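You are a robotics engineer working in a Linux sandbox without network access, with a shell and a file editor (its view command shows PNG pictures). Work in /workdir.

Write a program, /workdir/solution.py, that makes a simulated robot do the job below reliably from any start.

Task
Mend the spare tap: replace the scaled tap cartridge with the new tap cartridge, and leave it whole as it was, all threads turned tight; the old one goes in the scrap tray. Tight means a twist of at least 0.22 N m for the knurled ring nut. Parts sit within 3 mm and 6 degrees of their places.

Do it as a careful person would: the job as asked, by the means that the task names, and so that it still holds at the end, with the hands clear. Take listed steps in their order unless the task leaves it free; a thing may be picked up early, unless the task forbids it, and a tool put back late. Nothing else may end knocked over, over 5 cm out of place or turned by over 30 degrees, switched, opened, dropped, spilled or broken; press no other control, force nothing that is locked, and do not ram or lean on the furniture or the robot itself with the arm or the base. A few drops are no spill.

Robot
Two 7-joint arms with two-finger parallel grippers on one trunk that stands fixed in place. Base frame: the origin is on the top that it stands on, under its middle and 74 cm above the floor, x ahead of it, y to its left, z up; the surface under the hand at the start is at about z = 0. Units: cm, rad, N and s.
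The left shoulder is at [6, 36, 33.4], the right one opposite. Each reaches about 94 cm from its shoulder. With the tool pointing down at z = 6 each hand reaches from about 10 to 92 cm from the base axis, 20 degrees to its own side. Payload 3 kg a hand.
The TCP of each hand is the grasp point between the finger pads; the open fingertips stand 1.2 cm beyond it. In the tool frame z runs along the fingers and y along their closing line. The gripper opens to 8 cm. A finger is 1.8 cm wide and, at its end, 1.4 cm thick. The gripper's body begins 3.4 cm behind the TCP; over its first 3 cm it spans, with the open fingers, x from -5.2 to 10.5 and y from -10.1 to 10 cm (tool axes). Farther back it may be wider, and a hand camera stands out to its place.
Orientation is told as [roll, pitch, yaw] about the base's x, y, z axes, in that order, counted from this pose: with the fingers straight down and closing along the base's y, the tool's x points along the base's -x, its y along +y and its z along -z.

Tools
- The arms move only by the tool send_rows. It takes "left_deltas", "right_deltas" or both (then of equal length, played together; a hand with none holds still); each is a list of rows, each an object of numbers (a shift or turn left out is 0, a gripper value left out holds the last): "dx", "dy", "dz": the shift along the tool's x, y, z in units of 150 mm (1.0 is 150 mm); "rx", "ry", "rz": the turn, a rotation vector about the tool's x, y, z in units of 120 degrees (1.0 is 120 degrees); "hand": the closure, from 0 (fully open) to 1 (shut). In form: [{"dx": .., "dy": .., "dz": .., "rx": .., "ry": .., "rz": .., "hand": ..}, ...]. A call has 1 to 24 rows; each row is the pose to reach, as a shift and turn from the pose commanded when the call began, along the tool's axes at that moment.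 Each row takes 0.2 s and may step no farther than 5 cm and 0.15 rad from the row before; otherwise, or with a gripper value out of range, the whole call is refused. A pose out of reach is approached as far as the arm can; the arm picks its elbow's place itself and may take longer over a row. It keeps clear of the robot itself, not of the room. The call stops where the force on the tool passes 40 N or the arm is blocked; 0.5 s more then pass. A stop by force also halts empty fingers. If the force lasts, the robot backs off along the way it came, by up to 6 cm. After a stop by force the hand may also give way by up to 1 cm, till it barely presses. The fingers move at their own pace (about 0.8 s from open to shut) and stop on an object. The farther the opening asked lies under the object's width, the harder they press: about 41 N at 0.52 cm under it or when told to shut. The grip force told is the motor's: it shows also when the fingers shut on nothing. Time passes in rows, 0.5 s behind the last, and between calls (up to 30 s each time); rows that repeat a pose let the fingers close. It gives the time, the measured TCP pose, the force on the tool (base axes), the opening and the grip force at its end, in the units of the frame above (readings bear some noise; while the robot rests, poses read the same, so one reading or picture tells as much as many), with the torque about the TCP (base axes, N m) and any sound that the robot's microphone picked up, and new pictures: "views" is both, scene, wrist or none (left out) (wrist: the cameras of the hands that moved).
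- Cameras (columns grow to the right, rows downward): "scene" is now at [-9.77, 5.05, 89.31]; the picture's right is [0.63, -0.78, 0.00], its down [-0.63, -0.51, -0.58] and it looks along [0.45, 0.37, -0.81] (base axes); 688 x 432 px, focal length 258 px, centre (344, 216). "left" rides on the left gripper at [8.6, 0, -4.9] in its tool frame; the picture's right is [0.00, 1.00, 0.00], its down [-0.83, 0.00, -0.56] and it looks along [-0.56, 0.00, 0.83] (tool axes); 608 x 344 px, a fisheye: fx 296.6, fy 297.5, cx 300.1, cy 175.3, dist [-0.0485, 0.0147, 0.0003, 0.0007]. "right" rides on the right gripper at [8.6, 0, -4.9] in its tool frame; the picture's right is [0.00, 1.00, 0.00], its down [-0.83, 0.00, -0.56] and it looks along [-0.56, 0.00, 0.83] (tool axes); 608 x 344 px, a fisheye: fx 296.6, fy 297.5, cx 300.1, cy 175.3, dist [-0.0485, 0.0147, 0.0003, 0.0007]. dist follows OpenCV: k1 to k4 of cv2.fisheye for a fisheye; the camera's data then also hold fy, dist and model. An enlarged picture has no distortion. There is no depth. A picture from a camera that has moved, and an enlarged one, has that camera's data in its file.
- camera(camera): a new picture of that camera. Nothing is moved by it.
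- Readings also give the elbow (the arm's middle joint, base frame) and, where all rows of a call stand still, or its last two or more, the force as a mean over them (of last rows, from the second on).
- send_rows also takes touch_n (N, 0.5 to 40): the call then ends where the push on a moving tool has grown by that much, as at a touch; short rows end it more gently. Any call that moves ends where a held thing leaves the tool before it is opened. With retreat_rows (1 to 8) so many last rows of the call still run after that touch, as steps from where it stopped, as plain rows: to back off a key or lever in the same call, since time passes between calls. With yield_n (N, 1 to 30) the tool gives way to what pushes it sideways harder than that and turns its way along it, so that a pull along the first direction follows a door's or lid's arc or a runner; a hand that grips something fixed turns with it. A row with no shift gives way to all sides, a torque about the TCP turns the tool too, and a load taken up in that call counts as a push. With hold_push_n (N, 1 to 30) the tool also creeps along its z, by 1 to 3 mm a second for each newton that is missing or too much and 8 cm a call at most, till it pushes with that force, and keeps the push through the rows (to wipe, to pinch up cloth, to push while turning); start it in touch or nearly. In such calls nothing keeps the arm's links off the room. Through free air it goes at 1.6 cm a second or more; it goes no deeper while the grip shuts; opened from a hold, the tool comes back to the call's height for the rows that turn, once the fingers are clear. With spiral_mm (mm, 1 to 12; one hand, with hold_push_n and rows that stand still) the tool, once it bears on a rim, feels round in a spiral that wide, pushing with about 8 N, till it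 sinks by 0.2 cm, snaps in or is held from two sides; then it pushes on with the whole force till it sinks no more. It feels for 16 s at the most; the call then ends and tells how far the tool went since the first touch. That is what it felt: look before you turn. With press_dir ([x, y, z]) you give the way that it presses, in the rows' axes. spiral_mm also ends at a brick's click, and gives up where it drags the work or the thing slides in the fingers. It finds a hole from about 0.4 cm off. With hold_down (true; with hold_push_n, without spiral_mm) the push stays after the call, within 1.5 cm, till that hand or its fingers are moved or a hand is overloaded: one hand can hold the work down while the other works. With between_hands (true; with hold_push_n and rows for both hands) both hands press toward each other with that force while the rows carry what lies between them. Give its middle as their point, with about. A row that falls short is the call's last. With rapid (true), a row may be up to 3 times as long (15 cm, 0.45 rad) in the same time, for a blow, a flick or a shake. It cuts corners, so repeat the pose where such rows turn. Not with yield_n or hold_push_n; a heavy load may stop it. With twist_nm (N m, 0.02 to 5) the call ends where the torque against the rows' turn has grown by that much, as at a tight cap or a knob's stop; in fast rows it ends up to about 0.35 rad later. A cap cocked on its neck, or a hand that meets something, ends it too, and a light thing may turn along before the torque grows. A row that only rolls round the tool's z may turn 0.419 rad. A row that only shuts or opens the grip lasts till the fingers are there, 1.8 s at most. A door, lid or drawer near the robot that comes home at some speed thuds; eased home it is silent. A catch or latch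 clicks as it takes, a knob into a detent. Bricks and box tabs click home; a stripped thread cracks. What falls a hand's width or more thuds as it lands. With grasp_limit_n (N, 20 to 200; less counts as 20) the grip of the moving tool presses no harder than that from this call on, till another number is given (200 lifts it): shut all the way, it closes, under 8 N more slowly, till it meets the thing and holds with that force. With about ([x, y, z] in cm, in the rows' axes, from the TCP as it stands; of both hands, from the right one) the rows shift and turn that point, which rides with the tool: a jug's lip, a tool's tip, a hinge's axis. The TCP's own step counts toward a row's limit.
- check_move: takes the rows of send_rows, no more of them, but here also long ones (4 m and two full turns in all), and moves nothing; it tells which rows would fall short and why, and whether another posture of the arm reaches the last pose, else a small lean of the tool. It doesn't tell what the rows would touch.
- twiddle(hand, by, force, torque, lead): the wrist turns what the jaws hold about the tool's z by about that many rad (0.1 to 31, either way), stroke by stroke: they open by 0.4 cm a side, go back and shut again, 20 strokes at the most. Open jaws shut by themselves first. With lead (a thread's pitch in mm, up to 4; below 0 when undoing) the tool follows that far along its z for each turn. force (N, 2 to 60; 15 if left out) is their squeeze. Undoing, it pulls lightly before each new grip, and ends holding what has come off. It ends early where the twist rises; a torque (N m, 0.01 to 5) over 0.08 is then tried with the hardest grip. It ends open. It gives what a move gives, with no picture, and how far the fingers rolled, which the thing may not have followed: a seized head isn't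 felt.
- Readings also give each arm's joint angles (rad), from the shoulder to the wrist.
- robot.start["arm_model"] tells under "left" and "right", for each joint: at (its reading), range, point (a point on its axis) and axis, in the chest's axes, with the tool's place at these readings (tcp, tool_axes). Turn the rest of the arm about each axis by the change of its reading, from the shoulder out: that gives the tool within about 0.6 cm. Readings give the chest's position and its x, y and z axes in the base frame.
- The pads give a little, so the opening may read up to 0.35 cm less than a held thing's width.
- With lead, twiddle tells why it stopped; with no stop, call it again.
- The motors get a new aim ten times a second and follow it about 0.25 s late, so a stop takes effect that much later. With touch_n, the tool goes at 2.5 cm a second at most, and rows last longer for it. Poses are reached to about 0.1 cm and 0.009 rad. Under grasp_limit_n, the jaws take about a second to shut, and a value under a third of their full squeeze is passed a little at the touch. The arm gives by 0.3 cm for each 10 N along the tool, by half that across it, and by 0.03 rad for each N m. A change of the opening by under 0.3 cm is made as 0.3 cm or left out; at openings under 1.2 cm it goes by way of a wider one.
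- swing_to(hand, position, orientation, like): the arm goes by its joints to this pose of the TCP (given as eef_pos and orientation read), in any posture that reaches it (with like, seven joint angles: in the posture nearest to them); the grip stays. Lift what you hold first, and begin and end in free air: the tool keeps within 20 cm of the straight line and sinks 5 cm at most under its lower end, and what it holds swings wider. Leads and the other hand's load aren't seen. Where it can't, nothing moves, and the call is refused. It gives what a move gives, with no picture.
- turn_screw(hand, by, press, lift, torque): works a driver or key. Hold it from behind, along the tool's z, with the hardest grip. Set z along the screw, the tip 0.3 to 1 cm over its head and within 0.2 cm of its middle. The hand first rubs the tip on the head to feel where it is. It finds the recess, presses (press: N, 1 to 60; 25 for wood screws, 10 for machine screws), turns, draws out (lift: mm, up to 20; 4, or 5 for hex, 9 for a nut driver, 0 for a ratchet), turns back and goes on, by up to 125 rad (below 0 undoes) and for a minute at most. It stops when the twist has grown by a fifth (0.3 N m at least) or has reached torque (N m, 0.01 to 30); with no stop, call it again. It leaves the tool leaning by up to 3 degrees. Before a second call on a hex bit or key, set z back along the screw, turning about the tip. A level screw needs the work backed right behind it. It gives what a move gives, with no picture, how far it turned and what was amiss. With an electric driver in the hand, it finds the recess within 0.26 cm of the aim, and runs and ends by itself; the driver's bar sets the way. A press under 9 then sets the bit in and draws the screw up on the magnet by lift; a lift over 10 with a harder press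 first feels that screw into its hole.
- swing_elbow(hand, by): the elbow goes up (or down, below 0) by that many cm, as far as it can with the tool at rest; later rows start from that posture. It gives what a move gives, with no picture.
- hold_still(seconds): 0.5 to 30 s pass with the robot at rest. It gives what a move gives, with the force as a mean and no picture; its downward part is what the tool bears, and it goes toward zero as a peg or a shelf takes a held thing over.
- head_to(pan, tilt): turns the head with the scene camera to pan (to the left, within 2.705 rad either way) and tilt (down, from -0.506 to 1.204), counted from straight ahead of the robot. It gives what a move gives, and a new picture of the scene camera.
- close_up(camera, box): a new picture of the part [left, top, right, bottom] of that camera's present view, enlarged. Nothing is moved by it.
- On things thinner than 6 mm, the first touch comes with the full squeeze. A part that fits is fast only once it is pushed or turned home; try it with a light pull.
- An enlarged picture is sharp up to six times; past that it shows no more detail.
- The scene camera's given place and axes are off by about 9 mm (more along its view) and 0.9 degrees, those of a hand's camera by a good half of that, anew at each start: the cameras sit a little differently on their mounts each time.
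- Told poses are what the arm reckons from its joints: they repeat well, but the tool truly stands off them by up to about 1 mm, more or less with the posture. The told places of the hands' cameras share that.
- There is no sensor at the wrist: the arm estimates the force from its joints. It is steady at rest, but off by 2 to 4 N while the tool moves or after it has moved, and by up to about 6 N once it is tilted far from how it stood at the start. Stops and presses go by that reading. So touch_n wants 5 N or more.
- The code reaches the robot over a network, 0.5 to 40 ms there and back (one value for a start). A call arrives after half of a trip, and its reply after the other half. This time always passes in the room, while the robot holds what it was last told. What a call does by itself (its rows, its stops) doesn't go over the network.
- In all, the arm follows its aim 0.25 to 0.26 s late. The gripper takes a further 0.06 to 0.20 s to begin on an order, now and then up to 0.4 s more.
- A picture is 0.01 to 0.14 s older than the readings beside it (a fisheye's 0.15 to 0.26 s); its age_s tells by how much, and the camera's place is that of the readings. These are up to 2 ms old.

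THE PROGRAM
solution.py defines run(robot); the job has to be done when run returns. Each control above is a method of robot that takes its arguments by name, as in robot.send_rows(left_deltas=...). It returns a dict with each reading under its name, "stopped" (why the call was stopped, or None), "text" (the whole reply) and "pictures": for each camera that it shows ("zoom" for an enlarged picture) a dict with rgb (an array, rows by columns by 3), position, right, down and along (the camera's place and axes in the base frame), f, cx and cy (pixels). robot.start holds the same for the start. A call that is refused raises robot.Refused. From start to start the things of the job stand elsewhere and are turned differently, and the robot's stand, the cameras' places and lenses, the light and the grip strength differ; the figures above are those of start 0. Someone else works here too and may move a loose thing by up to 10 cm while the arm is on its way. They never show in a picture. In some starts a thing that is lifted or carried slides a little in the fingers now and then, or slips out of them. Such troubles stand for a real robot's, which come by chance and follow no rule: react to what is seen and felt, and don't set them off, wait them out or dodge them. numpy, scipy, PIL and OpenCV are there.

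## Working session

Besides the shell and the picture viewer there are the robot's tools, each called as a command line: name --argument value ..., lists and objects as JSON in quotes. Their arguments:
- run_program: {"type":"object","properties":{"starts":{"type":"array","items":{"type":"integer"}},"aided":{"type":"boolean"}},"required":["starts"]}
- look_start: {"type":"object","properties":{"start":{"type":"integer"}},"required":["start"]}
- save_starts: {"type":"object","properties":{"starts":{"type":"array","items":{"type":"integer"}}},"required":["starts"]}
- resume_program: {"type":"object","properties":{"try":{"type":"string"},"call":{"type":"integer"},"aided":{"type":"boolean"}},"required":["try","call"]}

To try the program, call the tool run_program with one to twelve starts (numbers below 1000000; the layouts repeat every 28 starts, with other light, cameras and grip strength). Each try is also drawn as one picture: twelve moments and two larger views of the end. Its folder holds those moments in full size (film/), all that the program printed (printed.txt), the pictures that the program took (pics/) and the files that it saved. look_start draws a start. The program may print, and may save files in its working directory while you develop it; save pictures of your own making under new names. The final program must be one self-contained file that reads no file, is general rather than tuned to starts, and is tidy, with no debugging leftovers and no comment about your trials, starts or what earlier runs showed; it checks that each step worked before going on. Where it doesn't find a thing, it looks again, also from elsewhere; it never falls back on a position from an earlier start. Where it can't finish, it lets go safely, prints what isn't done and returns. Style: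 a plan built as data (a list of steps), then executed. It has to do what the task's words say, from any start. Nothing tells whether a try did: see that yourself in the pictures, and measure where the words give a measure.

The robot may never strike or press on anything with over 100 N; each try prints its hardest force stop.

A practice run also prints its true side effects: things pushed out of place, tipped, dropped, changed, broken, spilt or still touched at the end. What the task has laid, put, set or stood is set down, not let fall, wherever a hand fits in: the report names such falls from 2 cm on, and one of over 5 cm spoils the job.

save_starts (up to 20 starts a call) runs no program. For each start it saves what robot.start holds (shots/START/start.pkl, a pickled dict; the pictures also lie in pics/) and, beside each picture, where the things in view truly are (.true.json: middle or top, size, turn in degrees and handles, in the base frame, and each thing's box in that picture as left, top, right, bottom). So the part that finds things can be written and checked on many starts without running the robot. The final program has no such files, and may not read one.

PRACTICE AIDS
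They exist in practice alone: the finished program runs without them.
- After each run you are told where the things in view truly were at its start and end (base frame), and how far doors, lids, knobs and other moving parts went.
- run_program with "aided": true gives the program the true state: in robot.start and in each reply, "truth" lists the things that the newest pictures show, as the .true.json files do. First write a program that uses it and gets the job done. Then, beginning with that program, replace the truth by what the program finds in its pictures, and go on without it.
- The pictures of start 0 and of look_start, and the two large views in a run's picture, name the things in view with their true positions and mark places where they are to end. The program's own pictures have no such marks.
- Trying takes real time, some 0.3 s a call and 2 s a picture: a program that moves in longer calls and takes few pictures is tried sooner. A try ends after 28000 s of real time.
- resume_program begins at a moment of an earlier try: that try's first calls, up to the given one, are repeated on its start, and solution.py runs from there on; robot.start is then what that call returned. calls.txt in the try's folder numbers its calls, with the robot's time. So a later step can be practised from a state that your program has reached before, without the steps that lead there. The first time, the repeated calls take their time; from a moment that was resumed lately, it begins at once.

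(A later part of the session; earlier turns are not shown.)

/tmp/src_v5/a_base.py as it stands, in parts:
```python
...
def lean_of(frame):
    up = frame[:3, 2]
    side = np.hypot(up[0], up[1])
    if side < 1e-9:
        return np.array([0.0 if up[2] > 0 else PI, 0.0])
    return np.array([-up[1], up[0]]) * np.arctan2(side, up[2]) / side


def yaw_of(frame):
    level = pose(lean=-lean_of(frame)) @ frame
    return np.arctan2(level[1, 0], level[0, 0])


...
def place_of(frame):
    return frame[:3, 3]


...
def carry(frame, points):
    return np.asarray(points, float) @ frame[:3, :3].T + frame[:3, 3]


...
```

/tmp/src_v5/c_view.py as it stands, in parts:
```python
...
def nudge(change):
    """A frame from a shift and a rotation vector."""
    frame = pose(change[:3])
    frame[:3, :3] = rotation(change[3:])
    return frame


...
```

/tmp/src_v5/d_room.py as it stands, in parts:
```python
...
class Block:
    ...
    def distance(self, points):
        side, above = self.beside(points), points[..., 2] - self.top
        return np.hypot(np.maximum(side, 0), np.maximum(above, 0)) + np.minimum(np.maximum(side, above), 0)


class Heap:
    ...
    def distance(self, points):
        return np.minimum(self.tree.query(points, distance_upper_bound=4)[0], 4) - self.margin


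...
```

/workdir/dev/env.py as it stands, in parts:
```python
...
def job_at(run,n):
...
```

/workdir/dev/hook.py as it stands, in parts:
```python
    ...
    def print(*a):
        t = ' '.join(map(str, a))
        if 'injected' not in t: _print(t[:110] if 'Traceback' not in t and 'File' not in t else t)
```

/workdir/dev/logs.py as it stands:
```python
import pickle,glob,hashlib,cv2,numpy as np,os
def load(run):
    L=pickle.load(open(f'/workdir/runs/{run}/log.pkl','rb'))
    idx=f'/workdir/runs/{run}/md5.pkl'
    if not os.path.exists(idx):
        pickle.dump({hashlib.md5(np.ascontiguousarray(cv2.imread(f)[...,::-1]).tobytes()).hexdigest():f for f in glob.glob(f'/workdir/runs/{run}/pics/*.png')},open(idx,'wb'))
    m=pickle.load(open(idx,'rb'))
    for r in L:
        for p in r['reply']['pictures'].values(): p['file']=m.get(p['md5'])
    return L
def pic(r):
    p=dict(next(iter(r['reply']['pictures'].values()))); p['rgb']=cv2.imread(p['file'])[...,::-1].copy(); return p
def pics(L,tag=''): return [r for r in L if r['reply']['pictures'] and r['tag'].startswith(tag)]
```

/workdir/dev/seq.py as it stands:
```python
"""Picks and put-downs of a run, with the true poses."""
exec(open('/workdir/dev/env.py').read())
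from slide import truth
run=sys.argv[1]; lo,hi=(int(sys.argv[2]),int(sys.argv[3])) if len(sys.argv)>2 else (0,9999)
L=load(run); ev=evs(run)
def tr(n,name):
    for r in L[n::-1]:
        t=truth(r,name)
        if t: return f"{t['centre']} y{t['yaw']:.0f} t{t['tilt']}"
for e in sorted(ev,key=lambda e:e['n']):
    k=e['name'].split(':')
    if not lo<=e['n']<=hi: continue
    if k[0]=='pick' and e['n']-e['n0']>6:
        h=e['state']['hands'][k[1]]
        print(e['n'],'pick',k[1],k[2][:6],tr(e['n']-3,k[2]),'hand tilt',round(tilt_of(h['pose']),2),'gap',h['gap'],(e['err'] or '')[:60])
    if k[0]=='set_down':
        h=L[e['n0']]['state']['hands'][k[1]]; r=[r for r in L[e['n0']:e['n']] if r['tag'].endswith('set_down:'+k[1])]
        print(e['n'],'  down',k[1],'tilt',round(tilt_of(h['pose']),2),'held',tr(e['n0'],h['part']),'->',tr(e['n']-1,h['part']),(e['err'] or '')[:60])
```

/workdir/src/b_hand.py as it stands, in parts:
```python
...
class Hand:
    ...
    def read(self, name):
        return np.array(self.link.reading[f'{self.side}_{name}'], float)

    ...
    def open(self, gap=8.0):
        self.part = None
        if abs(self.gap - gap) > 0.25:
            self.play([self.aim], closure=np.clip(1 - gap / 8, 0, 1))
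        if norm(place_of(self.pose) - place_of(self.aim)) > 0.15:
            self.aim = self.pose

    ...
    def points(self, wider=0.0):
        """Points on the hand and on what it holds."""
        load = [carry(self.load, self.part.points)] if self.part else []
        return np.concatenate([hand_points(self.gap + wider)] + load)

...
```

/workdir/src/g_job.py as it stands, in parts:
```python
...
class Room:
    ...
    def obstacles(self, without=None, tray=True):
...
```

```bash
cd /workdir && for s in 57 59 60 61 62 63 66; do echo == $s; python3 dev/seq.py 031_start$s | cut -c1-125; done
```

```text
== 57
59 pick right handle [35.5, 28.9, 15.0] y-90 t3 hand tilt 0.0 gap 4.14 
73   down right tilt 0.01 held [12.9, 3.1, 5.7] y60 t2 -> [13.0, 3.3, 1.7] y60 t0 
84 pick right dome c [35.5, 25.5, 12.3] y-90 t0 hand tilt 0.0 gap 4.74 
97   down right tilt 0.01 held [11.4, 18.1, 5.2] y150 t1 -> [11.5, 18.1, 1.1] y150 t0 
133 pick right ring n [35.5, 25.4, 12.6] y-61 t0 hand tilt 0.0 gap 3.77 
146   down right tilt 0.01 held [38.8, -3.1, 5.3] y-95 t0 -> [38.9, -3.2, 1.2] y-96 t0 
159 pick right scaled [35.3, 25.5, 10.8] y-90 t0 hand tilt 0.0 gap 0.89 
173   down right tilt 0.01 held [23.3, 14.7, 8.6] y-90 t0 -> [23.3, 14.8, 4.6] y-90 t0 
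192 pick right new ca [24.5, 35.3, 4.2] y-129 t0 hand tilt 0.1 gap 0.85 
205   down right tilt 0.09 held [24.8, 26.9, 8.2] y-61 t1 -> [24.8, 26.9, 4.2] y-60 t0 
218 pick right new ca [24.8, 26.9, 4.2] y-60 t0 hand tilt 0.0 gap 0.85 
289 pick right new ca [19.9, 27.0, 1.6] y-106 t90 hand tilt 0.2 gap 2.29 
333 pick right new ca [14.9, 28.1, 4.2] y-30 t0 hand tilt 0.6 gap 2.41 Setback('the right hand was held up: out of reach')
351 pick right new ca [14.9, 28.1, 4.2] y-30 t0 hand tilt 0.7 gap 0.85 
370   down right tilt 0.71 held [32.7, 5.7, 8.3] y-30 t0 -> [32.7, 5.8, 4.2] y-30 t0 
384 pick right new ca [32.7, 5.8, 4.2] y-30 t0 hand tilt 0.0 gap 0.85 
411 pick right ring n [38.9, -3.2, 1.2] y-96 t0 hand tilt 0.0 gap 3.77 
469 pick right dome c [11.5, 18.1, 1.1] y150 t0 hand tilt 0.0 gap 4.7 
498 pick right handle [13.0, 3.3, 1.7] y60 t0 hand tilt 0.0 gap 4.14 
== 59
60 pick right handle [35.5, 28.9, 15.0] y-90 t3 hand tilt 0.01 gap 4.16 
98 pick right handle [35.9, 14.7, 1.7] y-27 t0 hand tilt 0.6 gap 4.16 
137 pick right handle [31.5, 15.5, 1.7] y167 t0 hand tilt 0.1 gap 4.16 
163   down right tilt 0.0 held [42.9, 8.9, 6.7] y150 t6 -> [41.9, 8.8, 1.7] y142 t0 
178 pick right handle [41.9, 8.8, 1.7] y142 t0 hand tilt 0.0 gap 4.16 
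211 pick left handle [39.4, 9.2, 1.7] y131 t0 hand tilt 0.3 gap 7.99 
226 pick right handle [39.4, 9.2, 1.7] y131 t0 hand tilt 0.0 gap 4.16 
252   down right tilt 0.0 held [38.4, 13.8, 7.5] y-144 t0 -> [38.0, 14.4, 1.7] y-137 t0 
266 pick right handle [38.0, 14.4, 1.7] y-137 t0 hand tilt 0.0 gap 4.16 
279   down right tilt 0.01 held [41.4, 8.9, 5.7] y149 t1 -> [41.5, 8.9, 1.7] y149 t0 
290 pick right dome c [35.5, 25.5, 12.3] y-90 t0 hand tilt 0.0 gap 4.66 
303   down right tilt 0.09 held [32.5, 15.1, 5.0] y0 t5 -> [32.6, 15.1, 1.1] y0 t0 
340 pick right ring n [35.5, 25.5, 12.6] y-61 t0 hand tilt 0.0 gap 3.76 
353   down right tilt 0.01 held [25.3, 22.5, 5.2] y-32 t0 -> [25.2, 22.5, 1.2] y-32 t0 
366 pick right scaled [35.3, 25.5, 10.8] y-90 t0 hand tilt 0.0 gap 0.85 
380   down right tilt 0.01 held [17.9, 12.7, 8.2] y-60 t0 -> [17.8, 12.7, 4.6] y-60 t0 
395 pick right new ca [41.3, 35.1, 4.2] y161 t0 hand tilt 0.0 gap 0.86 
420 pick right ring n [23.3, 29.9, 1.2] y-31 t0 hand tilt 0.0 gap 5.36 Setback('the ring nut has been moved')
443 pick right ring n [23.3, 29.9, 1.2] y-31 t0 hand tilt 0.0 gap 5.36 
456 pick right ring n [23.3, 29.9, 1.2] y-31 t0 hand tilt 0.2 gap 3.71 
470   down right tilt 0.2 held [25.0, 22.4, 4.7] y180 t0 -> [25.1, 22.4, 1.2] y180 t0 
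483 pick right ring n [25.1, 22.4, 1.2] y180 t0 hand tilt 0.0 gap 3.71 
545 pick right dome c [32.6, 15.1, 1.1] y0 t0 hand tilt 0.0 gap 4.66 
574 pick right handle [41.5, 8.9, 1.7] y149 t0 hand tilt 0.01 gap 4.16 
== 60
60 pick right handle [35.5, 28.9, 15.0] y-90 t3 hand tilt 0.01 gap 4.16 
73   down right tilt 0.01 held [15.9, 16.3, 5.6] y-60 t3 -> [15.9, 16.3, 1.7] y-60 t0 
85 pick right dome c [35.4, 25.5, 12.3] y-90 t0 hand tilt 0.0 gap 4.72 
98   down right tilt 0.01 held [17.5, 6.0, 5.1] y-120 t1 -> [17.6, 6.0, 1.1] y-120 t0 
135 pick right ring n [35.5, 25.4, 12.7] y-59 t1 hand tilt 0.0 gap 3.7 
148   down right tilt 0.0 held [43.2, 9.0, 5.3] y-34 t0 -> [43.3, 9.1, 1.2] y-34 t0 
161 pick right scaled [35.3, 25.5, 10.8] y-90 t0 hand tilt 0.0 gap 0.91 
215 pick right scaled [35.4, 25.5, 10.8] y-89 t0 hand tilt 0.0 gap 0.86 
229   down right tilt 0.0 held [32.2, 10.7, 8.6] y-59 t0 -> [32.1, 10.6, 4.6] y-60 t0 
247 pick right new ca [22.2, 26.4, 4.2] y131 t0 hand tilt 0.1 gap 0.86 
260   down right tilt 0.09 held [26.5, 19.7, 8.3] y-179 t0 -> [26.6, 19.7, 4.2] y-179 t0 
275 pick right new ca [26.6, 19.7, 4.2] y-179 t0 hand tilt 0.01 gap 0.86 
303 pick right ring n [43.3, 9.1, 1.2] y-34 t0 hand tilt 0.0 gap 3.74 
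367 pick right dome c [17.6, 6.0, 1.1] y-120 t0 hand tilt 0.0 gap 4.72 
397 pick right handle [15.9, 16.3, 1.7] y-60 t0 hand tilt 0.01 gap 4.14 
== 61
61 pick right handle [35.5, 38.9, 15.0] y-90 t3 hand tilt 0.0 gap 4.16 
94 pick right handle [36.4, 23.7, 1.7] y-173 t0 hand tilt 0.1 gap 5.54 Setback('the handle has been moved')
116 pick right handle [36.4, 23.7, 1.7] y-173 t0 hand tilt 0.1 gap 4.09 
142   down right tilt 0.0 held [32.0, 19.3, 6.6] y82 t6 -> [31.9, 18.9, 1.7] y78 t0 
156 pick right handle [31.9, 18.9, 1.7] y78 t0 hand tilt 0.0 gap 4.12 
169   down right tilt 0.01 held [37.1, 18.6, 5.8] y90 t0 -> [37.1, 18.7, 1.7] y90 t0 
182 pick right handle [37.1, 18.7, 1.7] y90 t0 hand tilt 0.0 gap 4.16 
195   down right tilt 0.01 held [33.9, 17.7, 5.8] y59 t1 -> [33.9, 17.6, 1.7] y60 t0 
207 pick right dome c [35.5, 35.5, 12.3] y-90 t0 hand tilt 0.01 gap 4.72 
220   down right tilt 0.01 held [43.0, 23.5, 5.2] y-150 t1 -> [43.0, 23.6, 1.1] y-151 t0 
258 pick right ring n [35.5, 35.5, 12.7] y-65 t0 hand tilt 0.0 gap 3.8 
271   down right tilt 0.01 held [14.8, 11.4, 5.2] y-5 t0 -> [14.7, 11.4, 1.2] y-5 t0 
284 pick right scaled [35.4, 35.5, 10.8] y-90 t0 hand tilt 0.01 gap 0.86 
299   down right tilt 0.01 held [20.6, 25.2, 8.6] y60 t1 -> [20.7, 25.3, 4.6] y60 t0 
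== 62
63 pick right handle [35.5, 28.9, 15.0] y-90 t3 hand tilt 0.0 gap 4.16 
76   down right tilt 0.01 held [31.2, 10.4, 5.6] y30 t3 -> [31.3, 10.6, 1.7] y30 t0 
88 pick right dome c [35.5, 25.5, 12.3] y-90 t0 hand tilt 0.01 gap 4.71 
101   down right tilt 0.0 held [17.4, 8.8, 5.2] y-120 t0 -> [17.4, 8.9, 1.1] y-120 t0 
139 pick right ring n [35.5, 25.5, 12.7] y-63 t0 hand tilt 0.0 gap 3.77 
153   down right tilt 0.0 held [28.1, 13.4, 5.1] y87 t0 -> [28.1, 13.5, 1.2] y87 t0 
165 pick right scaled [35.3, 25.5, 10.8] y-90 t0 hand tilt 0.0 gap 0.86 
179   down right tilt 0.01 held [19.6, 23.1, 8.6] y-120 t0 -> [19.7, 23.2, 4.6] y-120 t0 
198 pick right new ca [30.6, 36.1, 4.2] y-149 t0 hand tilt 0.1 gap 0.86 
211   down right tilt 0.11 held [38.3, 15.1, 8.1] y-150 t1 -> [38.4, 15.2, 4.2] y-150 t0 
223 pick right new ca [38.4, 15.2, 4.2] y-150 t0 hand tilt 0.0 gap 0.86 
250 pick right ring n [28.1, 13.5, 1.2] y87 t0 hand tilt 0.0 gap 3.72 
308 pick right dome c [17.4, 8.9, 1.1] y-120 t0 hand tilt 0.0 gap 4.71 
337 pick right handle [31.3, 10.6, 1.7] y30 t0 hand tilt 0.01 gap 4.13 
== 63
61 pick right handle [35.5, 28.9, 15.0] y-90 t3 hand tilt 0.0 gap 4.14 
74   down right tilt 0.01 held [40.3, 9.0, 5.7] y-179 t2 -> [40.2, 9.0, 1.7] y-179 t0 
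85 pick right dome c [35.5, 25.5, 12.3] y-90 t0 hand tilt 0.01 gap 4.66 
99   down right tilt 0.01 held [13.0, 5.9, 5.3] y66 t0 -> [13.0, 6.0, 1.1] y66 t0 
137 pick right ring n [35.5, 25.5, 12.7] y-71 t0 hand tilt 0.01 gap 3.81 
151   down right tilt 0.01 held [26.6, 29.8, 5.2] y-70 t0 -> [26.6, 29.9, 1.2] y-70 t0 
163 pick right scaled [35.3, 25.5, 10.8] y-90 t0 hand tilt 0.0 gap 0.85 
177   down right tilt 0.0 held [24.4, 13.6, 8.5] y-89 t0 -> [24.3, 13.8, 4.6] y-89 t0 
197 pick right new ca [42.6, 39.9, 4.2] y-25 t0 hand tilt 0.3 gap 0.85 
210   down right tilt 0.31 held [35.5, 14.8, 8.2] y-59 t0 -> [35.5, 14.9, 4.2] y-59 t0 
223 pick right new ca [35.5, 14.9, 4.2] y-59 t0 hand tilt 0.0 gap 0.85 
261 pick right new ca [42.5, 17.3, 1.9] y-81 t90 hand tilt 0.1 gap 2.26 
294   down right tilt 0.05 held [12.6, 16.2, 6.1] y-95 t91 -> [12.6, 15.7, 1.9] y-96 t90 
305 pick right new ca [12.6, 15.7, 1.9] y-96 t90 hand tilt 0.59 gap 4.0 Setback("the right hand was held up: stopped in row 2
315 pick right new ca [12.6, 15.7, 1.9] y-96 t90 hand tilt 0.59 gap 4.0 Setback("the right hand was held up: stopped in row 2
331 pick right new ca [12.6, 15.7, 1.9] y-96 t90 hand tilt 0.1 gap 2.29 
361   down right tilt 0.1 held [14.4, 19.0, 6.0] y11 t88 -> [14.0, 19.0, 1.9] y11 t90 
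377 pick right new ca [14.0, 19.0, 1.9] y11 t90 hand tilt 0.11 gap 2.26 
406   down right tilt 0.11 held [12.6, 16.3, 5.9] y-96 t86 -> [12.5, 15.9, 1.9] y-97 t90 
421 pick right new ca [12.5, 15.9, 1.9] y-97 t90 hand tilt 0.49 gap 2.29 
435   down right tilt 0.77 held [17.4, 1.4, 8.6] y117 t15 -> [19.0, 2.0, 4.2] y117 t0 
449 pick right new ca [19.0, 2.0, 4.2] y117 t0 hand tilt 0.01 gap 0.85 
478 pick right ring n [26.6, 29.9, 1.2] y-70 t0 hand tilt 0.01 gap 3.81 
541 pick right dome c [13.0, 6.0, 1.1] y66 t0 hand tilt 0.0 gap 4.66 
569 pick right handle [40.2, 9.0, 1.7] y-179 t0 hand tilt 0.0 gap 4.14 
== 66
59 pick right handle [35.5, 28.9, 15.0] y-90 t3 hand tilt 0.0 gap 4.15 
72   down right tilt 0.01 held [19.1, 11.9, 5.6] y-120 t3 -> [19.1, 11.7, 1.7] y-119 t0 
84 pick right dome c [35.5, 25.5, 12.3] y-90 t0 hand tilt 0.0 gap 4.73 
97   down right tilt 0.01 held [26.6, 14.9, 5.2] y180 t1 -> [26.6, 15.0, 1.1] y180 t0 
135 pick right ring n [35.5, 25.5, 12.7] y-72 t0 hand tilt 0.01 gap 3.71 
149   down right tilt 0.0 held [16.0, 16.4, 5.1] y107 t1 -> [16.0, 16.4, 1.2] y107 t0 
162 pick right scaled [35.3, 25.5, 10.8] y-90 t0 hand tilt 0.01 gap 0.88 
176   down right tilt 0.01 held [36.4, 10.5, 8.6] y-120 t1 -> [36.5, 10.5, 4.6] y-120 t0 
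195 pick right new ca [23.1, 22.0, 4.2] y77 t0 hand tilt 0.01 gap 0.88 
220 pick right ring n [22.2, 23.9, 1.2] y107 t0 hand tilt 0.0 gap 5.37 Setback('the ring nut has been moved')
255 pick right ring n [22.2, 23.9, 1.2] y107 t0 hand tilt 0.0 gap 3.88 
286 pick right ring n [22.1, 23.8, 1.2] y109 t0 hand tilt 0.0 gap 3.81 
343 pick right dome c [26.6, 15.0, 1.1] y180 t0 hand tilt 0.0 gap 4.73 
372 pick right handle [19.1, 11.7, 1.7] y-119 t0 hand tilt 0.01 gap 4.15 
```

```bash
cd /workdir && cat dev/bad.py | head -30; python3 dev/bad.py 031_start62 031_start63 031_start57 | cut -c1-230
```

```text
"""Calls that were stopped or fell short, with their context."""
exec(open('/workdir/dev/env.py').read())
for run in sys.argv[1:]:
    L=load(run); ev=evs(run); ends={e['n'] for e in ev if e['err']}
    for i,r in enumerate(L):
        rep=r['reply']
        if r['name'] in('send_rows','swing_to') and r['n'] in ends and (rep.get('stopped') or 'out of reach' in rep['text']):
            s='left' if 'left_deltas' in r['args'] or r['args'].get('hand')=='left' else 'right'
            print(run[4:],r['n'],'/'.join(t.split(':')[0] for t in r['tag'].split('/')),s,'tcp',np.round(rep[s+'_eef_pos']).tolist(),'rpy',np.round(rep[s+'_orientation'],1).tolist(),'elb',np.round(rep[s+'_elbow']).tolist(),'q',np.round(rep[s+'_joint angles'],1).tolist(),'F',np.round(rep[s+'_contact_force']).tolist(),'|',(rep.get('stopped') or rep['text'][rep['text'].find('out of reach')-40:][:150])[25:110])
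start62 341 mount/travel right tcp [35.0, 22.0, 19.0] rpy [-0.0, 0.0, 2.4] elb [18.0, -18.0, 58.0] q [0.9, 0.5, 0.2, 1.8, -0.2, 0.9, -1.2] F [1.0, -2.0, 1.0] | hand): the held thing left the tool; the commanded pose is now the mea
start62 405 mount/hold/take/pick/approach/travel right tcp [35.0, 13.0, 11.0] rpy [0.1, 0.6, 2.7] elb [14.0, -16.0, 58.0] q [1.2, 0.5, -0.0, 2.0, -0.8, 0.9, -0.9] F [1.0, -0.0, 5.0] | hand): the force on the tool passed its limit 
start62 411 mount/hold/take/pick/approach/travel right tcp [35.0, 13.0, 11.0] rpy [0.1, 0.6, 2.7] elb [14.0, -16.0, 58.0] q [1.2, 0.5, 0.0, 2.0, -0.8, 0.9, -0.9] F [1.0, -0.0, 5.0] | and): the force on the tool passed its limit at
start62 417 mount/hold/take/pick/approach/travel right tcp [35.0, 13.0, 11.0] rpy [0.1, 0.6, 2.7] elb [14.0, -16.0, 58.0] q [1.2, 0.5, 0.0, 2.0, -0.8, 0.9, -0.9] F [2.0, 2.0, 4.0] | and): the force on the tool passed its limit at 
start62 423 mount/hold/take/pick/approach/travel right tcp [35.0, 13.0, 11.0] rpy [0.1, 0.6, 2.7] elb [15.0, -16.0, 58.0] q [1.1, 0.5, 0.0, 2.0, -0.8, 0.9, -0.9] F [2.0, -1.0, 4.0] | and): the force on the tool passed its limit at
start62 429 mount/hold/take/pick/approach/travel right tcp [34.0, 13.0, 11.0] rpy [0.1, 0.6, 2.7] elb [15.0, -16.0, 58.0] q [1.1, 0.5, 0.1, 2.0, -0.8, 0.9, -0.9] F [2.0, -0.0, 3.0] | and): the force on the tool passed its limit at
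start63 227 mount/travel right tcp [36.0, 20.0, 22.0] rpy [-0.0, 0.0, 1.8] elb [17.0, -20.0, 60.0] q [0.9, 0.4, 0.2, 1.9, -0.1, 0.9, -0.7] F [1.0, -0.0, 2.0] | and): the held thing left the tool; the commanded pose is now the meas
start63 305 mount/hold/take/pick right tcp [18.0, 15.0, 8.0] rpy [-0.0, 0.6, -0.1] elb [12.0, -15.0, 58.0] q [1.4, 0.5, -0.2, 2.1, 0.8, 0.9, 0.7] F [1.0, 2.0, 1.0] | and): the force on the tool changed by as much as was asked; the
start63 315 mount/hold/take/pick right tcp [18.0, 15.0, 8.0] rpy [0.0, 0.6, -0.1] elb [12.0, -15.0, 58.0] q [1.3, 0.5, -0.1, 2.1, 0.8, 0.9, 0.6] F [0.0, 1.0, 3.0] | and): the force on the tool changed by as much as was asked; the 
start57 222 mount/travel right tcp [30.0, 26.0, 21.0] rpy [0.0, 0.0, -2.9] elb [17.0, -17.0, 57.0] q [0.9, 0.5, 0.4, 1.7, -0.2, 1.0, -2.1] F [-1.0, 1.0, 2.0] | and): the held thing left the tool; the commanded pose is now the meas
start57 296 mount/hold/set_aside/travel right tcp [18.0, 28.0, 18.0] rpy [0.0, -0.2, 2.9] elb [17.0, -16.0, 57.0] q [0.9, 0.5, 0.5, 1.8, -0.1, 0.8, -1.5] F [-3.0, 1.0, -0.0] | and): the held thing left the tool; the commanded pose
start57 333 mount/hold/take/pick right tcp [15.0, 28.0, 8.0] rpy [0.0, -0.6, 2.6] elb [19.0, -13.0, 53.0] q [0.9, 0.7, 0.5, 1.9, 0.6, 0.6, -1.9] F [-3.0, -1.0, -0.0] | 89]
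right hand out of reach, approached as far as the arm can: row 7 (row 7: the arm 
```

```bash
cd /workdir && python3 - <<'E'
exec(open('/workdir/dev/env.py').read())
run='031_start62'; L=load(run)
for r in L[396:412]:
    p=r['reply']
    if 'right_eef_pos' in p: print(r['n'],r['name'],r['tag'][-30:],p['right_eef_pos'],p['right_orientation'],p['right_contact_force'],p['right_finger_gap'],(p['stopped'] or '')[:30])
print(L[404]['reply']['text'][:700])
st=L[404]['state']; print(st['mounted'],st['hands']['right']['aim'])
rows=L[404]['args']['right_deltas']; a=L[403]['state']['hands']['right']['aim']
for row in rows:
    F=np.array([-1,1,-1.]); ch=nudge(np.r_[np.array([row[k] for k in('dx','dy','dz')])*15*F,np.array([row[k] for k in('rx','ry','rz')])*F*np.radians(120)])
    f=a@ch; print(place_of(f),round(yaw_of(f),2),lean_of(f))
E
ls runs/031_start62/film
```

```text
399 send_rows dle/search:handle/travel:right [46.69, 24.36, 24.8] [0.003, 0.0, -2.096] [1.7, -1.5, 1.0] 5.62 
400 hold_still ndle/take:handle/search:handle [46.69, 24.35, 24.8] [0.005, 0.0, -2.1] [1.6, -1.6, 1.0] 5.62 
403 swing_elbow oach:right:handle/travel:right [46.68, 24.35, 24.79] [0.003, 0.0, -2.1] [1.7, -0.5, 0.4] 5.62 
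405 send_rows oach:right:handle/travel:right [34.56, 12.76, 10.92] [0.073, 0.6, 2.705] [1.1, -0.3, 4.9] 5.62 stopped in row 15 (right hand)
406 hold_still come_free [34.57, 12.75, 10.95] [0.077, 0.601, 2.707] [1.5, 0.4, 4.3] 5.62 
407 send_rows come_free [31.66, 14.66, 15.88] [0.082, 0.6, 2.709] [2.3, 0.6, 1.8] 5.62 
408 hold_still come_free [31.66, 14.62, 15.86] [0.082, 0.6, 2.709] [2.2, 0.8, 1.8] 5.62 
411 send_rows oach:right:handle/travel:right [34.54, 12.74, 11.01] [0.082, 0.599, 2.709] [0.6, -0.4, 4.6] 5.62 stopped in row 4 (right hand):
412 hold_still come_free [34.52, 12.79, 11.09] [0.084, 0.6, 2.709] [1.2, 0.7, 3.3] 5.62 
clock: 596.8
left_eef_pos: [30.07, 65.97, 50.0]
left_orientation: [0.006, 0.0, 0.002]
left_contact_force: [-1.0, 0.9, 1.8]
left_wrist_torque: [0.09, -0.42, -0.07]
left_finger_gap: 7.98
left_gripper_force: 0.0
left_joint angles: [0.353, -0.922, -0.759, 2.124, -0.595, 1.745, -0.283]
left_elbow: [-12.3, 48.8, 57.3]
right_eef_pos: [34.56, 12.76, 10.92]
right_orientation: [0.073, 0.6, 2.705]
right_contact_force: [1.1, -0.3, 4.9]
right_wrist_torque: [0.19, 0.45, -0.15]
right_finger_gap: 5.62
right_gripper_force: 0.1
right_joint angles: [1.199, 0.473, -0.021, 2.047, -0.775, 0.908, -0.925]
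right_elbow: [14.1, -15.81, 57.79]
right joints allow a turn about the tool's z of: [3.491, -2.793]
chest posit
['new cartridge', 'ring nut', 'dome cover'] [[-0.5   0.87  0.   46.67]
 [-0.87 -0.5   0.   24.42]
 [ 0.    0.    1.   24.74]
 [ 0.    0.    0.    1.  ]]
[45.73 23.54 24.1 ] -2.21 [-0.03 -0.04]
[44.78 22.65 23.46] -2.33 [-0.05 -0.08]
[43.84 21.76 22.81] -2.44 [-0.08 -0.12]
[42.89 20.87 22.17] -2.56 [-0.1  -0.16]
[41.95 19.98 21.53] -2.67 [-0.13 -0.19]
[41.   19.1  20.88] -2.79 [-0.15 -0.23]
[40.06 18.21 20.24] -2.9 [-0.18 -0.27]
[39.11 17.32 19.6 ] -3.02 [-0.2  -0.31]
[38.17 16.43 18.96] -3.14 [-0.23 -0.35]
[37.22 15.54 18.31] 3.03 [-0.25 -0.39]
[36.28 14.65 17.67] 2.92 [-0.28 -0.43]
[35.33 13.77 17.03] 2.8 [-0.3  -0.47]
[34.39 12.88 16.39] 2.68 [-0.33 -0.51]
[34.39 12.88 12.64] 2.68 [-0.33 -0.51]
[34.39 12.88  8.89] 2.68 [-0.33 -0.51]
00_0s.png
01_22s.png
02_65s.png
03_89s.png
04_114s.png
05_149s.png
06_200s.png
07_247s.png
08_308s.png
09_385s.png
10_531s.png
11_646s.png
```

View /workdir/runs/031_start62/film.png

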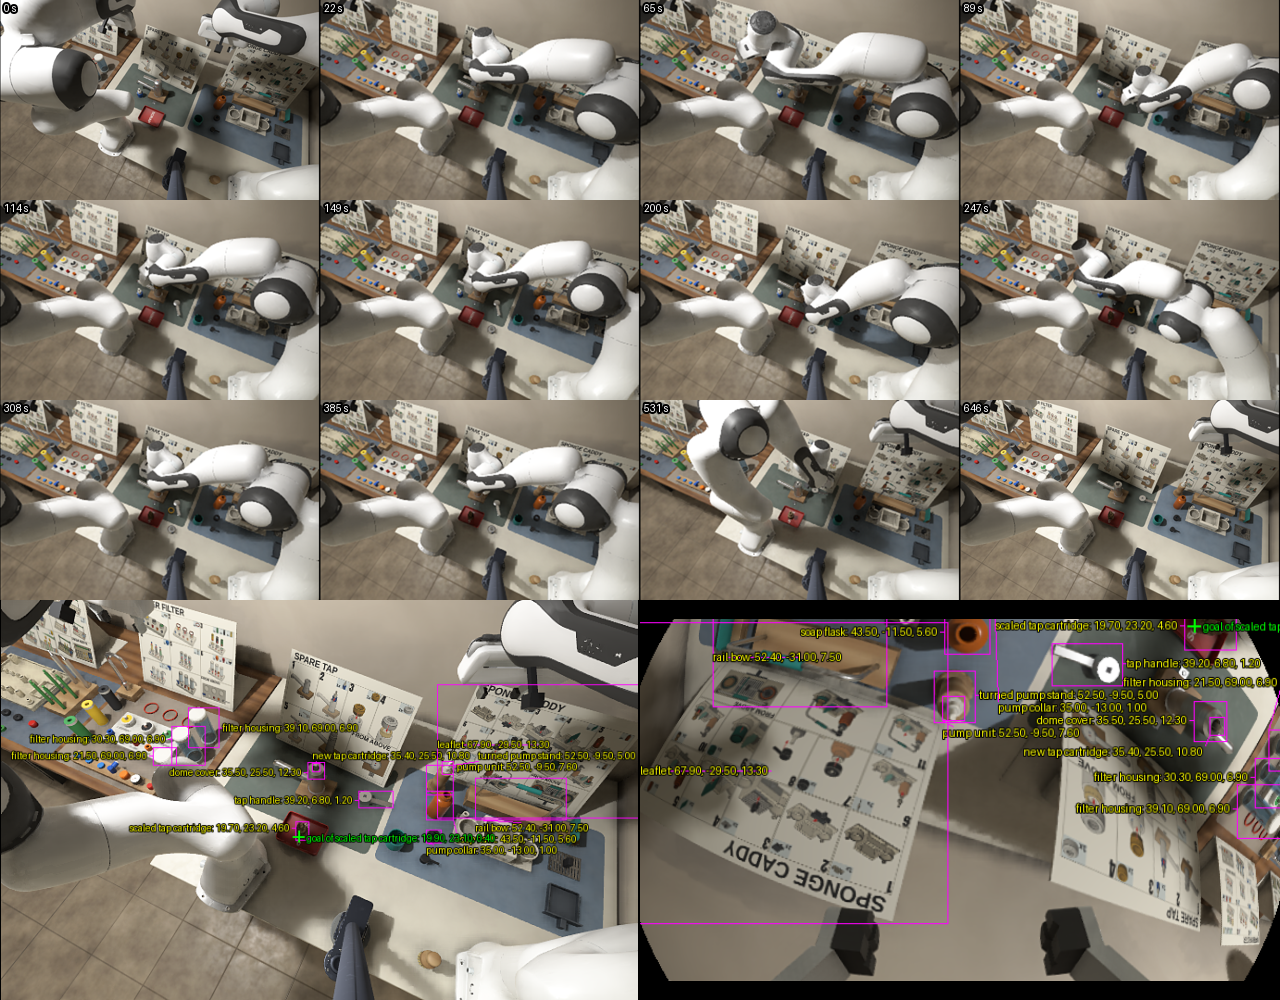

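```bash
cd /workdir && python3 - <<'E'
exec(open('/workdir/dev/env.py').read())
run='031_start62'; job=job_at(run,405); room=job.room; h=job.right
f=h.pose; print(f, room.tap[:3,3])
pts=carry(f,h.points())
for o in room.obstacles():
    d=o.distance(pts); i=d.argmin()
    if d[i]<3.5: print(type(o).__name__,round(o.top,1),round(d[i],2),h.points()[i],pts[i])
for name,p in (('stem',(35.5,25.5,15)),('dome',(35.5,23.2,13.2)),('dome',(33.5,24.2,13.2))):
    print(name,carry(inv(f),p))
E
```

```text
[[-0.75 -0.46 -0.48 34.47]
 [ 0.35 -0.89  0.3  12.75]
 [-0.56  0.06  0.82 10.92]
 [ 0.    0.    0.    1.  ]] [35.51 25.59  0.  ]
Block 11.2 0.1 [  3.2 -10.1   3.4] [35.09 23.85 11.3 ]
Heap 15.0 0.56 [  3.2 -10.1   3.4] [35.09 23.85 11.3 ]
Heap 12.8 0.02 [  3.2 -10.1   3.4] [35.09 23.85 11.3 ]
Heap 13.5 0.11 [  3.2 -10.1   3.4] [35.09 23.85 11.3 ]
stem [  1.38 -11.53   6.74]
dome [ 1.59 -9.6   4.56]
dome [ 3.44 -9.56  5.83]
```

```bash
cd /workdir && for d in runs/02[0-7]_* runs/031_*; do n=$(grep -c "left the fingers" $d/printed.txt); m=$(grep -c "has been moved" $d/printed.txt); echo -n "${d#runs/}:$n "; done | sed 's/_start/\//g' | fold -w 200; echo; python3 - <<'E'
exec(open('/workdir/dev/env.py').read())
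for s in (57,59,60,61,62,63,66):
    L=load(f'031_start{s}')
    for i,r in enumerate(L):
        p=r['reply']
        if p.get('stopped') and 'left the tool' in p['stopped']:
            k=i
            while not ('grasp_limit_n' in L[k]['args']): k-=1
            side='right' if 'right_deltas' in r['args'] else 'left'
            print(s,r['n'],r['tag'].split('/')[0][:20],'dt since grip',round(p['clock']-L[k]['reply']['clock'],1),'tcp',np.round(p[side+'_eef_pos']),'grip at',np.round(L[k]['reply'][side+'_eef_pos']),'F',L[k]['reply'][side+'_gripper_force'],p['stopped'][:18],len(r['args'][side+'_deltas']))
E
```

```text
020/0:0 020/1:0 020/12:0 020/14:0 020/2:0 020/3:0 020/5:0 020/7:0 021/35:0 021/36:0 021/40:0 021/41:0 021/42:0 021/45:0 021/53:0 021/54:0 022/0:0 022/1:0 022/14:0 022/2:1 023/0:0 023/1:1 023/10:0 023/
14:0 023/16:0 023/3:0 023/4:0 023/5:0 023/6:0 023/7:0 023/8:0 023/9:0 024/0:0 025/1:0 025/11:0 025/13:0 025/15:0 025/5:0 025/6:0 025/7:0 025/8:0 026/11:0 026/13:0 026/15:1 026/18:0 026/19:1 026/20:0 0
26/21:0 026/23:0 026/6:0 026/8:0 027/12:0 027/14:0 027/16:0 027/17:0 027/18:0 027/19:1 027/22:1 027/23:1 027/24:0 027/25:0 027/26:0 027/6:0 031/56:0 031/57:2 031/58:0 031/59:3 031/60:1 031/61:1 031/62
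:1 031/63:1 031/64:0 031/65:0 031/66:1 031/67:0 
57 222 mount:new cartridge dt since grip 4.7 tcp [30. 26. 21.] grip at [25. 27.  8.] F 35.2 stopped in row 7 ( 10
57 296 mount:new cartridge dt since grip 12.5 tcp [18. 28. 18.] grip at [18. 28.  2.] F 34.8 stopped in row 4 ( 21
59 65 take_off:handle dt since grip 7.9 tcp [37. 12. 12.] grip at [36. 26. 15.] F 29.7 stopped in row 17  18
59 103 take_off:handle dt since grip 8.3 tcp [38. 10. 13.] grip at [39. 13.  2.] F 29.5 stopped in row 23  23
59 183 take_off:handle dt since grip 3.9 tcp [37. 10.  6.] grip at [39. 11.  2.] F 29.5 stopped in row 2 ( 2
60 164 scrap:scaled cartrid dt since grip 6.6 tcp [35. 25. 20.] grip at [35. 25. 14.] F 32.5 stopped in row 1 ( 8
61 66 take_off:handle dt since grip 8.1 tcp [35. 22.  5.] grip at [35. 36. 15.] F 33.8 stopped in row 14  14
62 341 mount:handle dt since grip 6.6 tcp [35. 22. 19.] grip at [34. 12.  1.] F 39.9 stopped in row 17  21
63 227 mount:new cartridge dt since grip 4.3 tcp [36. 20. 22.] grip at [36. 15.  7.] F 35.1 stopped in row 6 ( 9
66 259 mount:ring nut dt since grip 3.4 tcp [22. 24.  5.] grip at [22. 24.  2.] F 36.3 stopped in row 1 ( 21
```

```bash
cd /workdir && cat dev/slide.py; python3 dev/slide.py 027 | cut -c1-200; python3 dev/slide.py 031 | cut -c1-200
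```

```text
import sys,glob,os
exec(open('/workdir/dev/env.py').read())
NAMES={'handle':'tap handle','dome cover':'dome cover','ring nut':'knurled ring nut','new cartridge':'new tap cartridge','scaled cartridge':'scaled tap cartridge'}
def truth(r,name):
    T=r['reply'].get('truth') or []
    if isinstance(T,dict): T=sum(T.values(),[])
    return next((t for t in T if t['name']==NAMES[name]),None)
if __name__=='__main__':
  for d in sorted(sum([glob.glob(f'/workdir/runs/{p}*') for p in sys.argv[1:]],[])):
    run=os.path.basename(d)
    if not os.path.exists(d+'/log.pkl'): continue
    L=load(run); last={}
    for r in L:
        if not r.get('state'): continue
        for s,h in r['state']['hands'].items():
            if not h['part'] or s+'_eef_pos' not in r['reply']:
                if not h['part']: last.pop(s,None)
                continue
            t=truth(r,h['part'])
            if t is None: continue
            rel=carry(inv(h['pose']),t['centre'])
            if s in last and norm(rel-last[s][0])>0.27 and not any(k in r['tag'] for k in('insert','screw','snap','set_down','let_go')):
                print(run,r['n'],r['tag'].split('/')[-1][:10],h['part'],last[s][0],'->',rel,'d',rel-last[s][0],'tilt',last[s][1],t['tilt'],'hand tilt',round(np.degrees(tilt_of(h['pose']))),'gap',h['gap'])
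            last[s]=(rel,t['tilt'])
027_start18 137 travel:rig ring nut [ 0.15  0.05 -1.1 ] -> [-0.11 -0.07 -1.18] d [-0.26 -0.12 -0.08] tilt 0 0 hand tilt 0 gap 3.7
027_start18 244 travel:rig ring nut [ 0.06 -0.12 -1.21] -> [ 0.15  0.15 -1.19] d [0.09 0.27 0.02] tilt 0 0 hand tilt 0 gap 3.7
027_start19 89 travel:rig dome cover [ 0.03 -0.03 -0.54] -> [-0.08 -0.04 -0.82] d [-0.11 -0.01 -0.28] tilt 0 0 hand tilt 0 gap 4.65
027_start19 223 travel:rig new cartridge [ 0.25  0.04 -3.39] -> [ -1.12  -1.32 -17.4 ] d [ -1.37  -1.36 -14.01] tilt 0 0 hand tilt 0 gap 0.0
027_start22 91 travel:rig dome cover [-0.02  0.06 -0.51] -> [ 0.01  0.03 -1.  ] d [ 0.03 -0.03 -0.49] tilt 0 0 hand tilt 1 gap 4.64
027_start22 314 travel:rig new cartridge [-0.07 -0.02 -3.36] -> [ -0.12   0.54 -15.76] d [ -0.05   0.56 -12.4 ] tilt 0 0 hand tilt 0 gap 0.0
027_start22 435 travel:rig dome cover [ 0.04  0.08 -0.42] -> [ 0.06  0.05 -1.4 ] d [ 0.02 -0.03 -0.98] tilt 0 0 hand tilt 0 gap 4.61
027_start23 209 travel:lef new cartridge [ 1.03  0.06 -0.62] -> [  4.45   5.65 -15.74] d [  3.42   5.59 -15.12] tilt 0 0 hand tilt 29 gap 0.0
027_start25 281 travel:rig new cartridge [-0.25  0.03 -3.35] -> [ 0.09 -0.   -3.36] d [ 0.34 -0.03 -0.01] tilt 0 1 hand tilt 0 gap 0.86
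027_start25 309 travel:rig ring nut [ 0.08  0.08 -1.18] -> [-0.17 -0.09 -1.15] d [-0.24 -0.16  0.03] tilt 0 1 hand tilt 0 gap 3.7
027_start25 399 travel:rig handle [3.33 1.15 0.13] -> [3.3  0.88 0.09] d [-0.04 -0.27 -0.04] tilt 0 0 hand tilt 0 gap 4.14
031_start57 222 travel:rig new cartridge [ 0.11  0.12 -3.27] -> [  9.57  -5.46 -19.75] d [  9.46  -5.58 -16.49] tilt 0 90 hand tilt 1 gap 0.0
031_start57 296 travel:rig new cartridge [-1.67  0.03  0.37] -> [  0.73   0.4  -14.01] d [  2.4    0.36 -14.37] tilt 90 0 hand tilt 12 gap 0.0
031_start59 65 travel:rig handle [ 3.27 -0.98  0.08] -> [  0.17  -2.98 -10.09] d [ -3.1   -1.99 -10.17] tilt 3 0 hand tilt 1 gap 0.0
031_start59 103 travel:rig handle [-2.92 -0.19 -2.05] -> [ -3.09   3.32 -13.09] d [ -0.17   3.51 -11.03] tilt 0 6 hand tilt 51 gap 1.48
031_start59 104 come_free handle [ -3.09   3.32 -13.09] -> [ -3.36   1.82 -13.47] d [-0.27 -1.5  -0.38] tilt 6 0 hand tilt 51 gap 0.0
031_start59 183 travel:rig handle [ 3.15 -0.89  0.2 ] -> [ 2.58 -0.66 -3.87] d [-0.56  0.23 -4.07] tilt 0 0 hand tilt 1 gap 1.91
031_start59 371 travel:rig scaled cartridge [-0.13  0.04 -3.66] -> [-0.07  0.06 -4.11] d [ 0.07  0.02 -0.45] tilt 0 0 hand tilt 1 gap 0.85
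031_start59 462 travel:rig ring nut [ 0.25 -0.09 -1.16] -> [ 0.16 -0.02 -1.63] d [-0.09  0.07 -0.47] tilt 14 0 hand tilt 11 gap 3.71
031_start60 162 sight_load scaled cartridge [-0.03 -0.11 -3.44] -> [ 0.06 -0.04 -8.76] d [ 0.09  0.08 -5.32] tilt 0 0 hand tilt 0 gap 0.0
031_start61 66 travel:rig handle [ 3.02 -0.96  0.22] -> [ 1.8   0.35 -3.79] d [-1.22  1.31 -4.01] tilt 3 0 hand tilt 1 gap 0.33
031_start62 341 travel:rig handle [ 3.34 -0.85  0.21] -> [-11.11   1.99 -16.73] d [-14.44   2.84 -16.94] tilt 0 175 hand tilt 0 gap 0.0
031_start62 342 come_free handle [-11.11   1.99 -16.73] -> [-11.55   1.48 -17.33] d [-0.44 -0.51 -0.6 ] tilt 175 175 hand tilt 0 gap 0.0
031_start63 227 travel:rig new cartridge [-0.09  0.21 -3.29] -> [ -4.29  -5.81 -19.69] d [ -4.2   -6.02 -16.4 ] tilt 0 90 hand tilt 0 gap 0.0
031_start66 259 travel:rig ring nut [ 0.22  0.04 -2.63] -> [ 0.17  0.04 -3.52] d [-0.05  0.01 -0.89] tilt 0 0 hand tilt 0 gap 0.0
```

```bash
cd /workdir && grep -n "HOVER\|backed(" src/*.py | cut -c1-170
```

```text
src/a_base.py:81:def backed(frame, by):
src/e_parts.py:46:                    frame = backed(line @ pitched(lean + np.arctan2(ahead, above) * (use != MOUNT)), shallow)
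src/g_job.py:100:    HOVER = 8.0
src/g_job.py:364:        return min(clearance(obstacles, carry(backed(goal, by), points)) for by in (0, 2, 4))
src/g_job.py:380:                sight = np.linspace(carry(frame, part.middle), place_of(backed(goal, 4) @ hand.camera), 12)[3:]
src/g_job.py:386:            if self.find_way(hand, backed(goal, self.HOVER), goal, raised(goal, 5)):
src/g_job.py:397:            self.travel(hand, backed(frame @ grasp.frame, self.HOVER))
src/g_job.py:422:        hand.settle(backed(goal, self.HOVER))
src/g_job.py:423:        hand.move(backed(goal, 2.6), step=1.0, touch_n=9)
src/g_job.py:430:        hand.settle(backed(goal, 2.6))
src/g_job.py:515:        firsts = [pose(top + 0.9 * abs(np.sin(pitch)) * UP, yaw) @ backed(pitched(pitch), 1.2)
src/g_job.py:518:                  and min(clearance(obstacles, carry(backed(first, by), tips)) for by in (0, 3)) > 0.25
src/g_job.py:539:            if self.find_way(hand, backed(first, self.HOVER), first, last, backed(last, self.HOVER)):
src/g_job.py:540:                self.travel(hand, backed(first, self.HOVER))
src/g_job.py:546:                hand.move(backed(hand.aim, self.HOVER), step=2.0)
src/g_job.py:567:                if self.find_way(hand, raised(goal, 4), goal, backed(goal, self.HOVER)):
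src/g_job.py:619:        hand.move(backed(hand.aim, self.HOVER), step=2.0)
src/g_job.py:782:                hand.feel(backed(hand.aim, 6), 25, 1.0)
```

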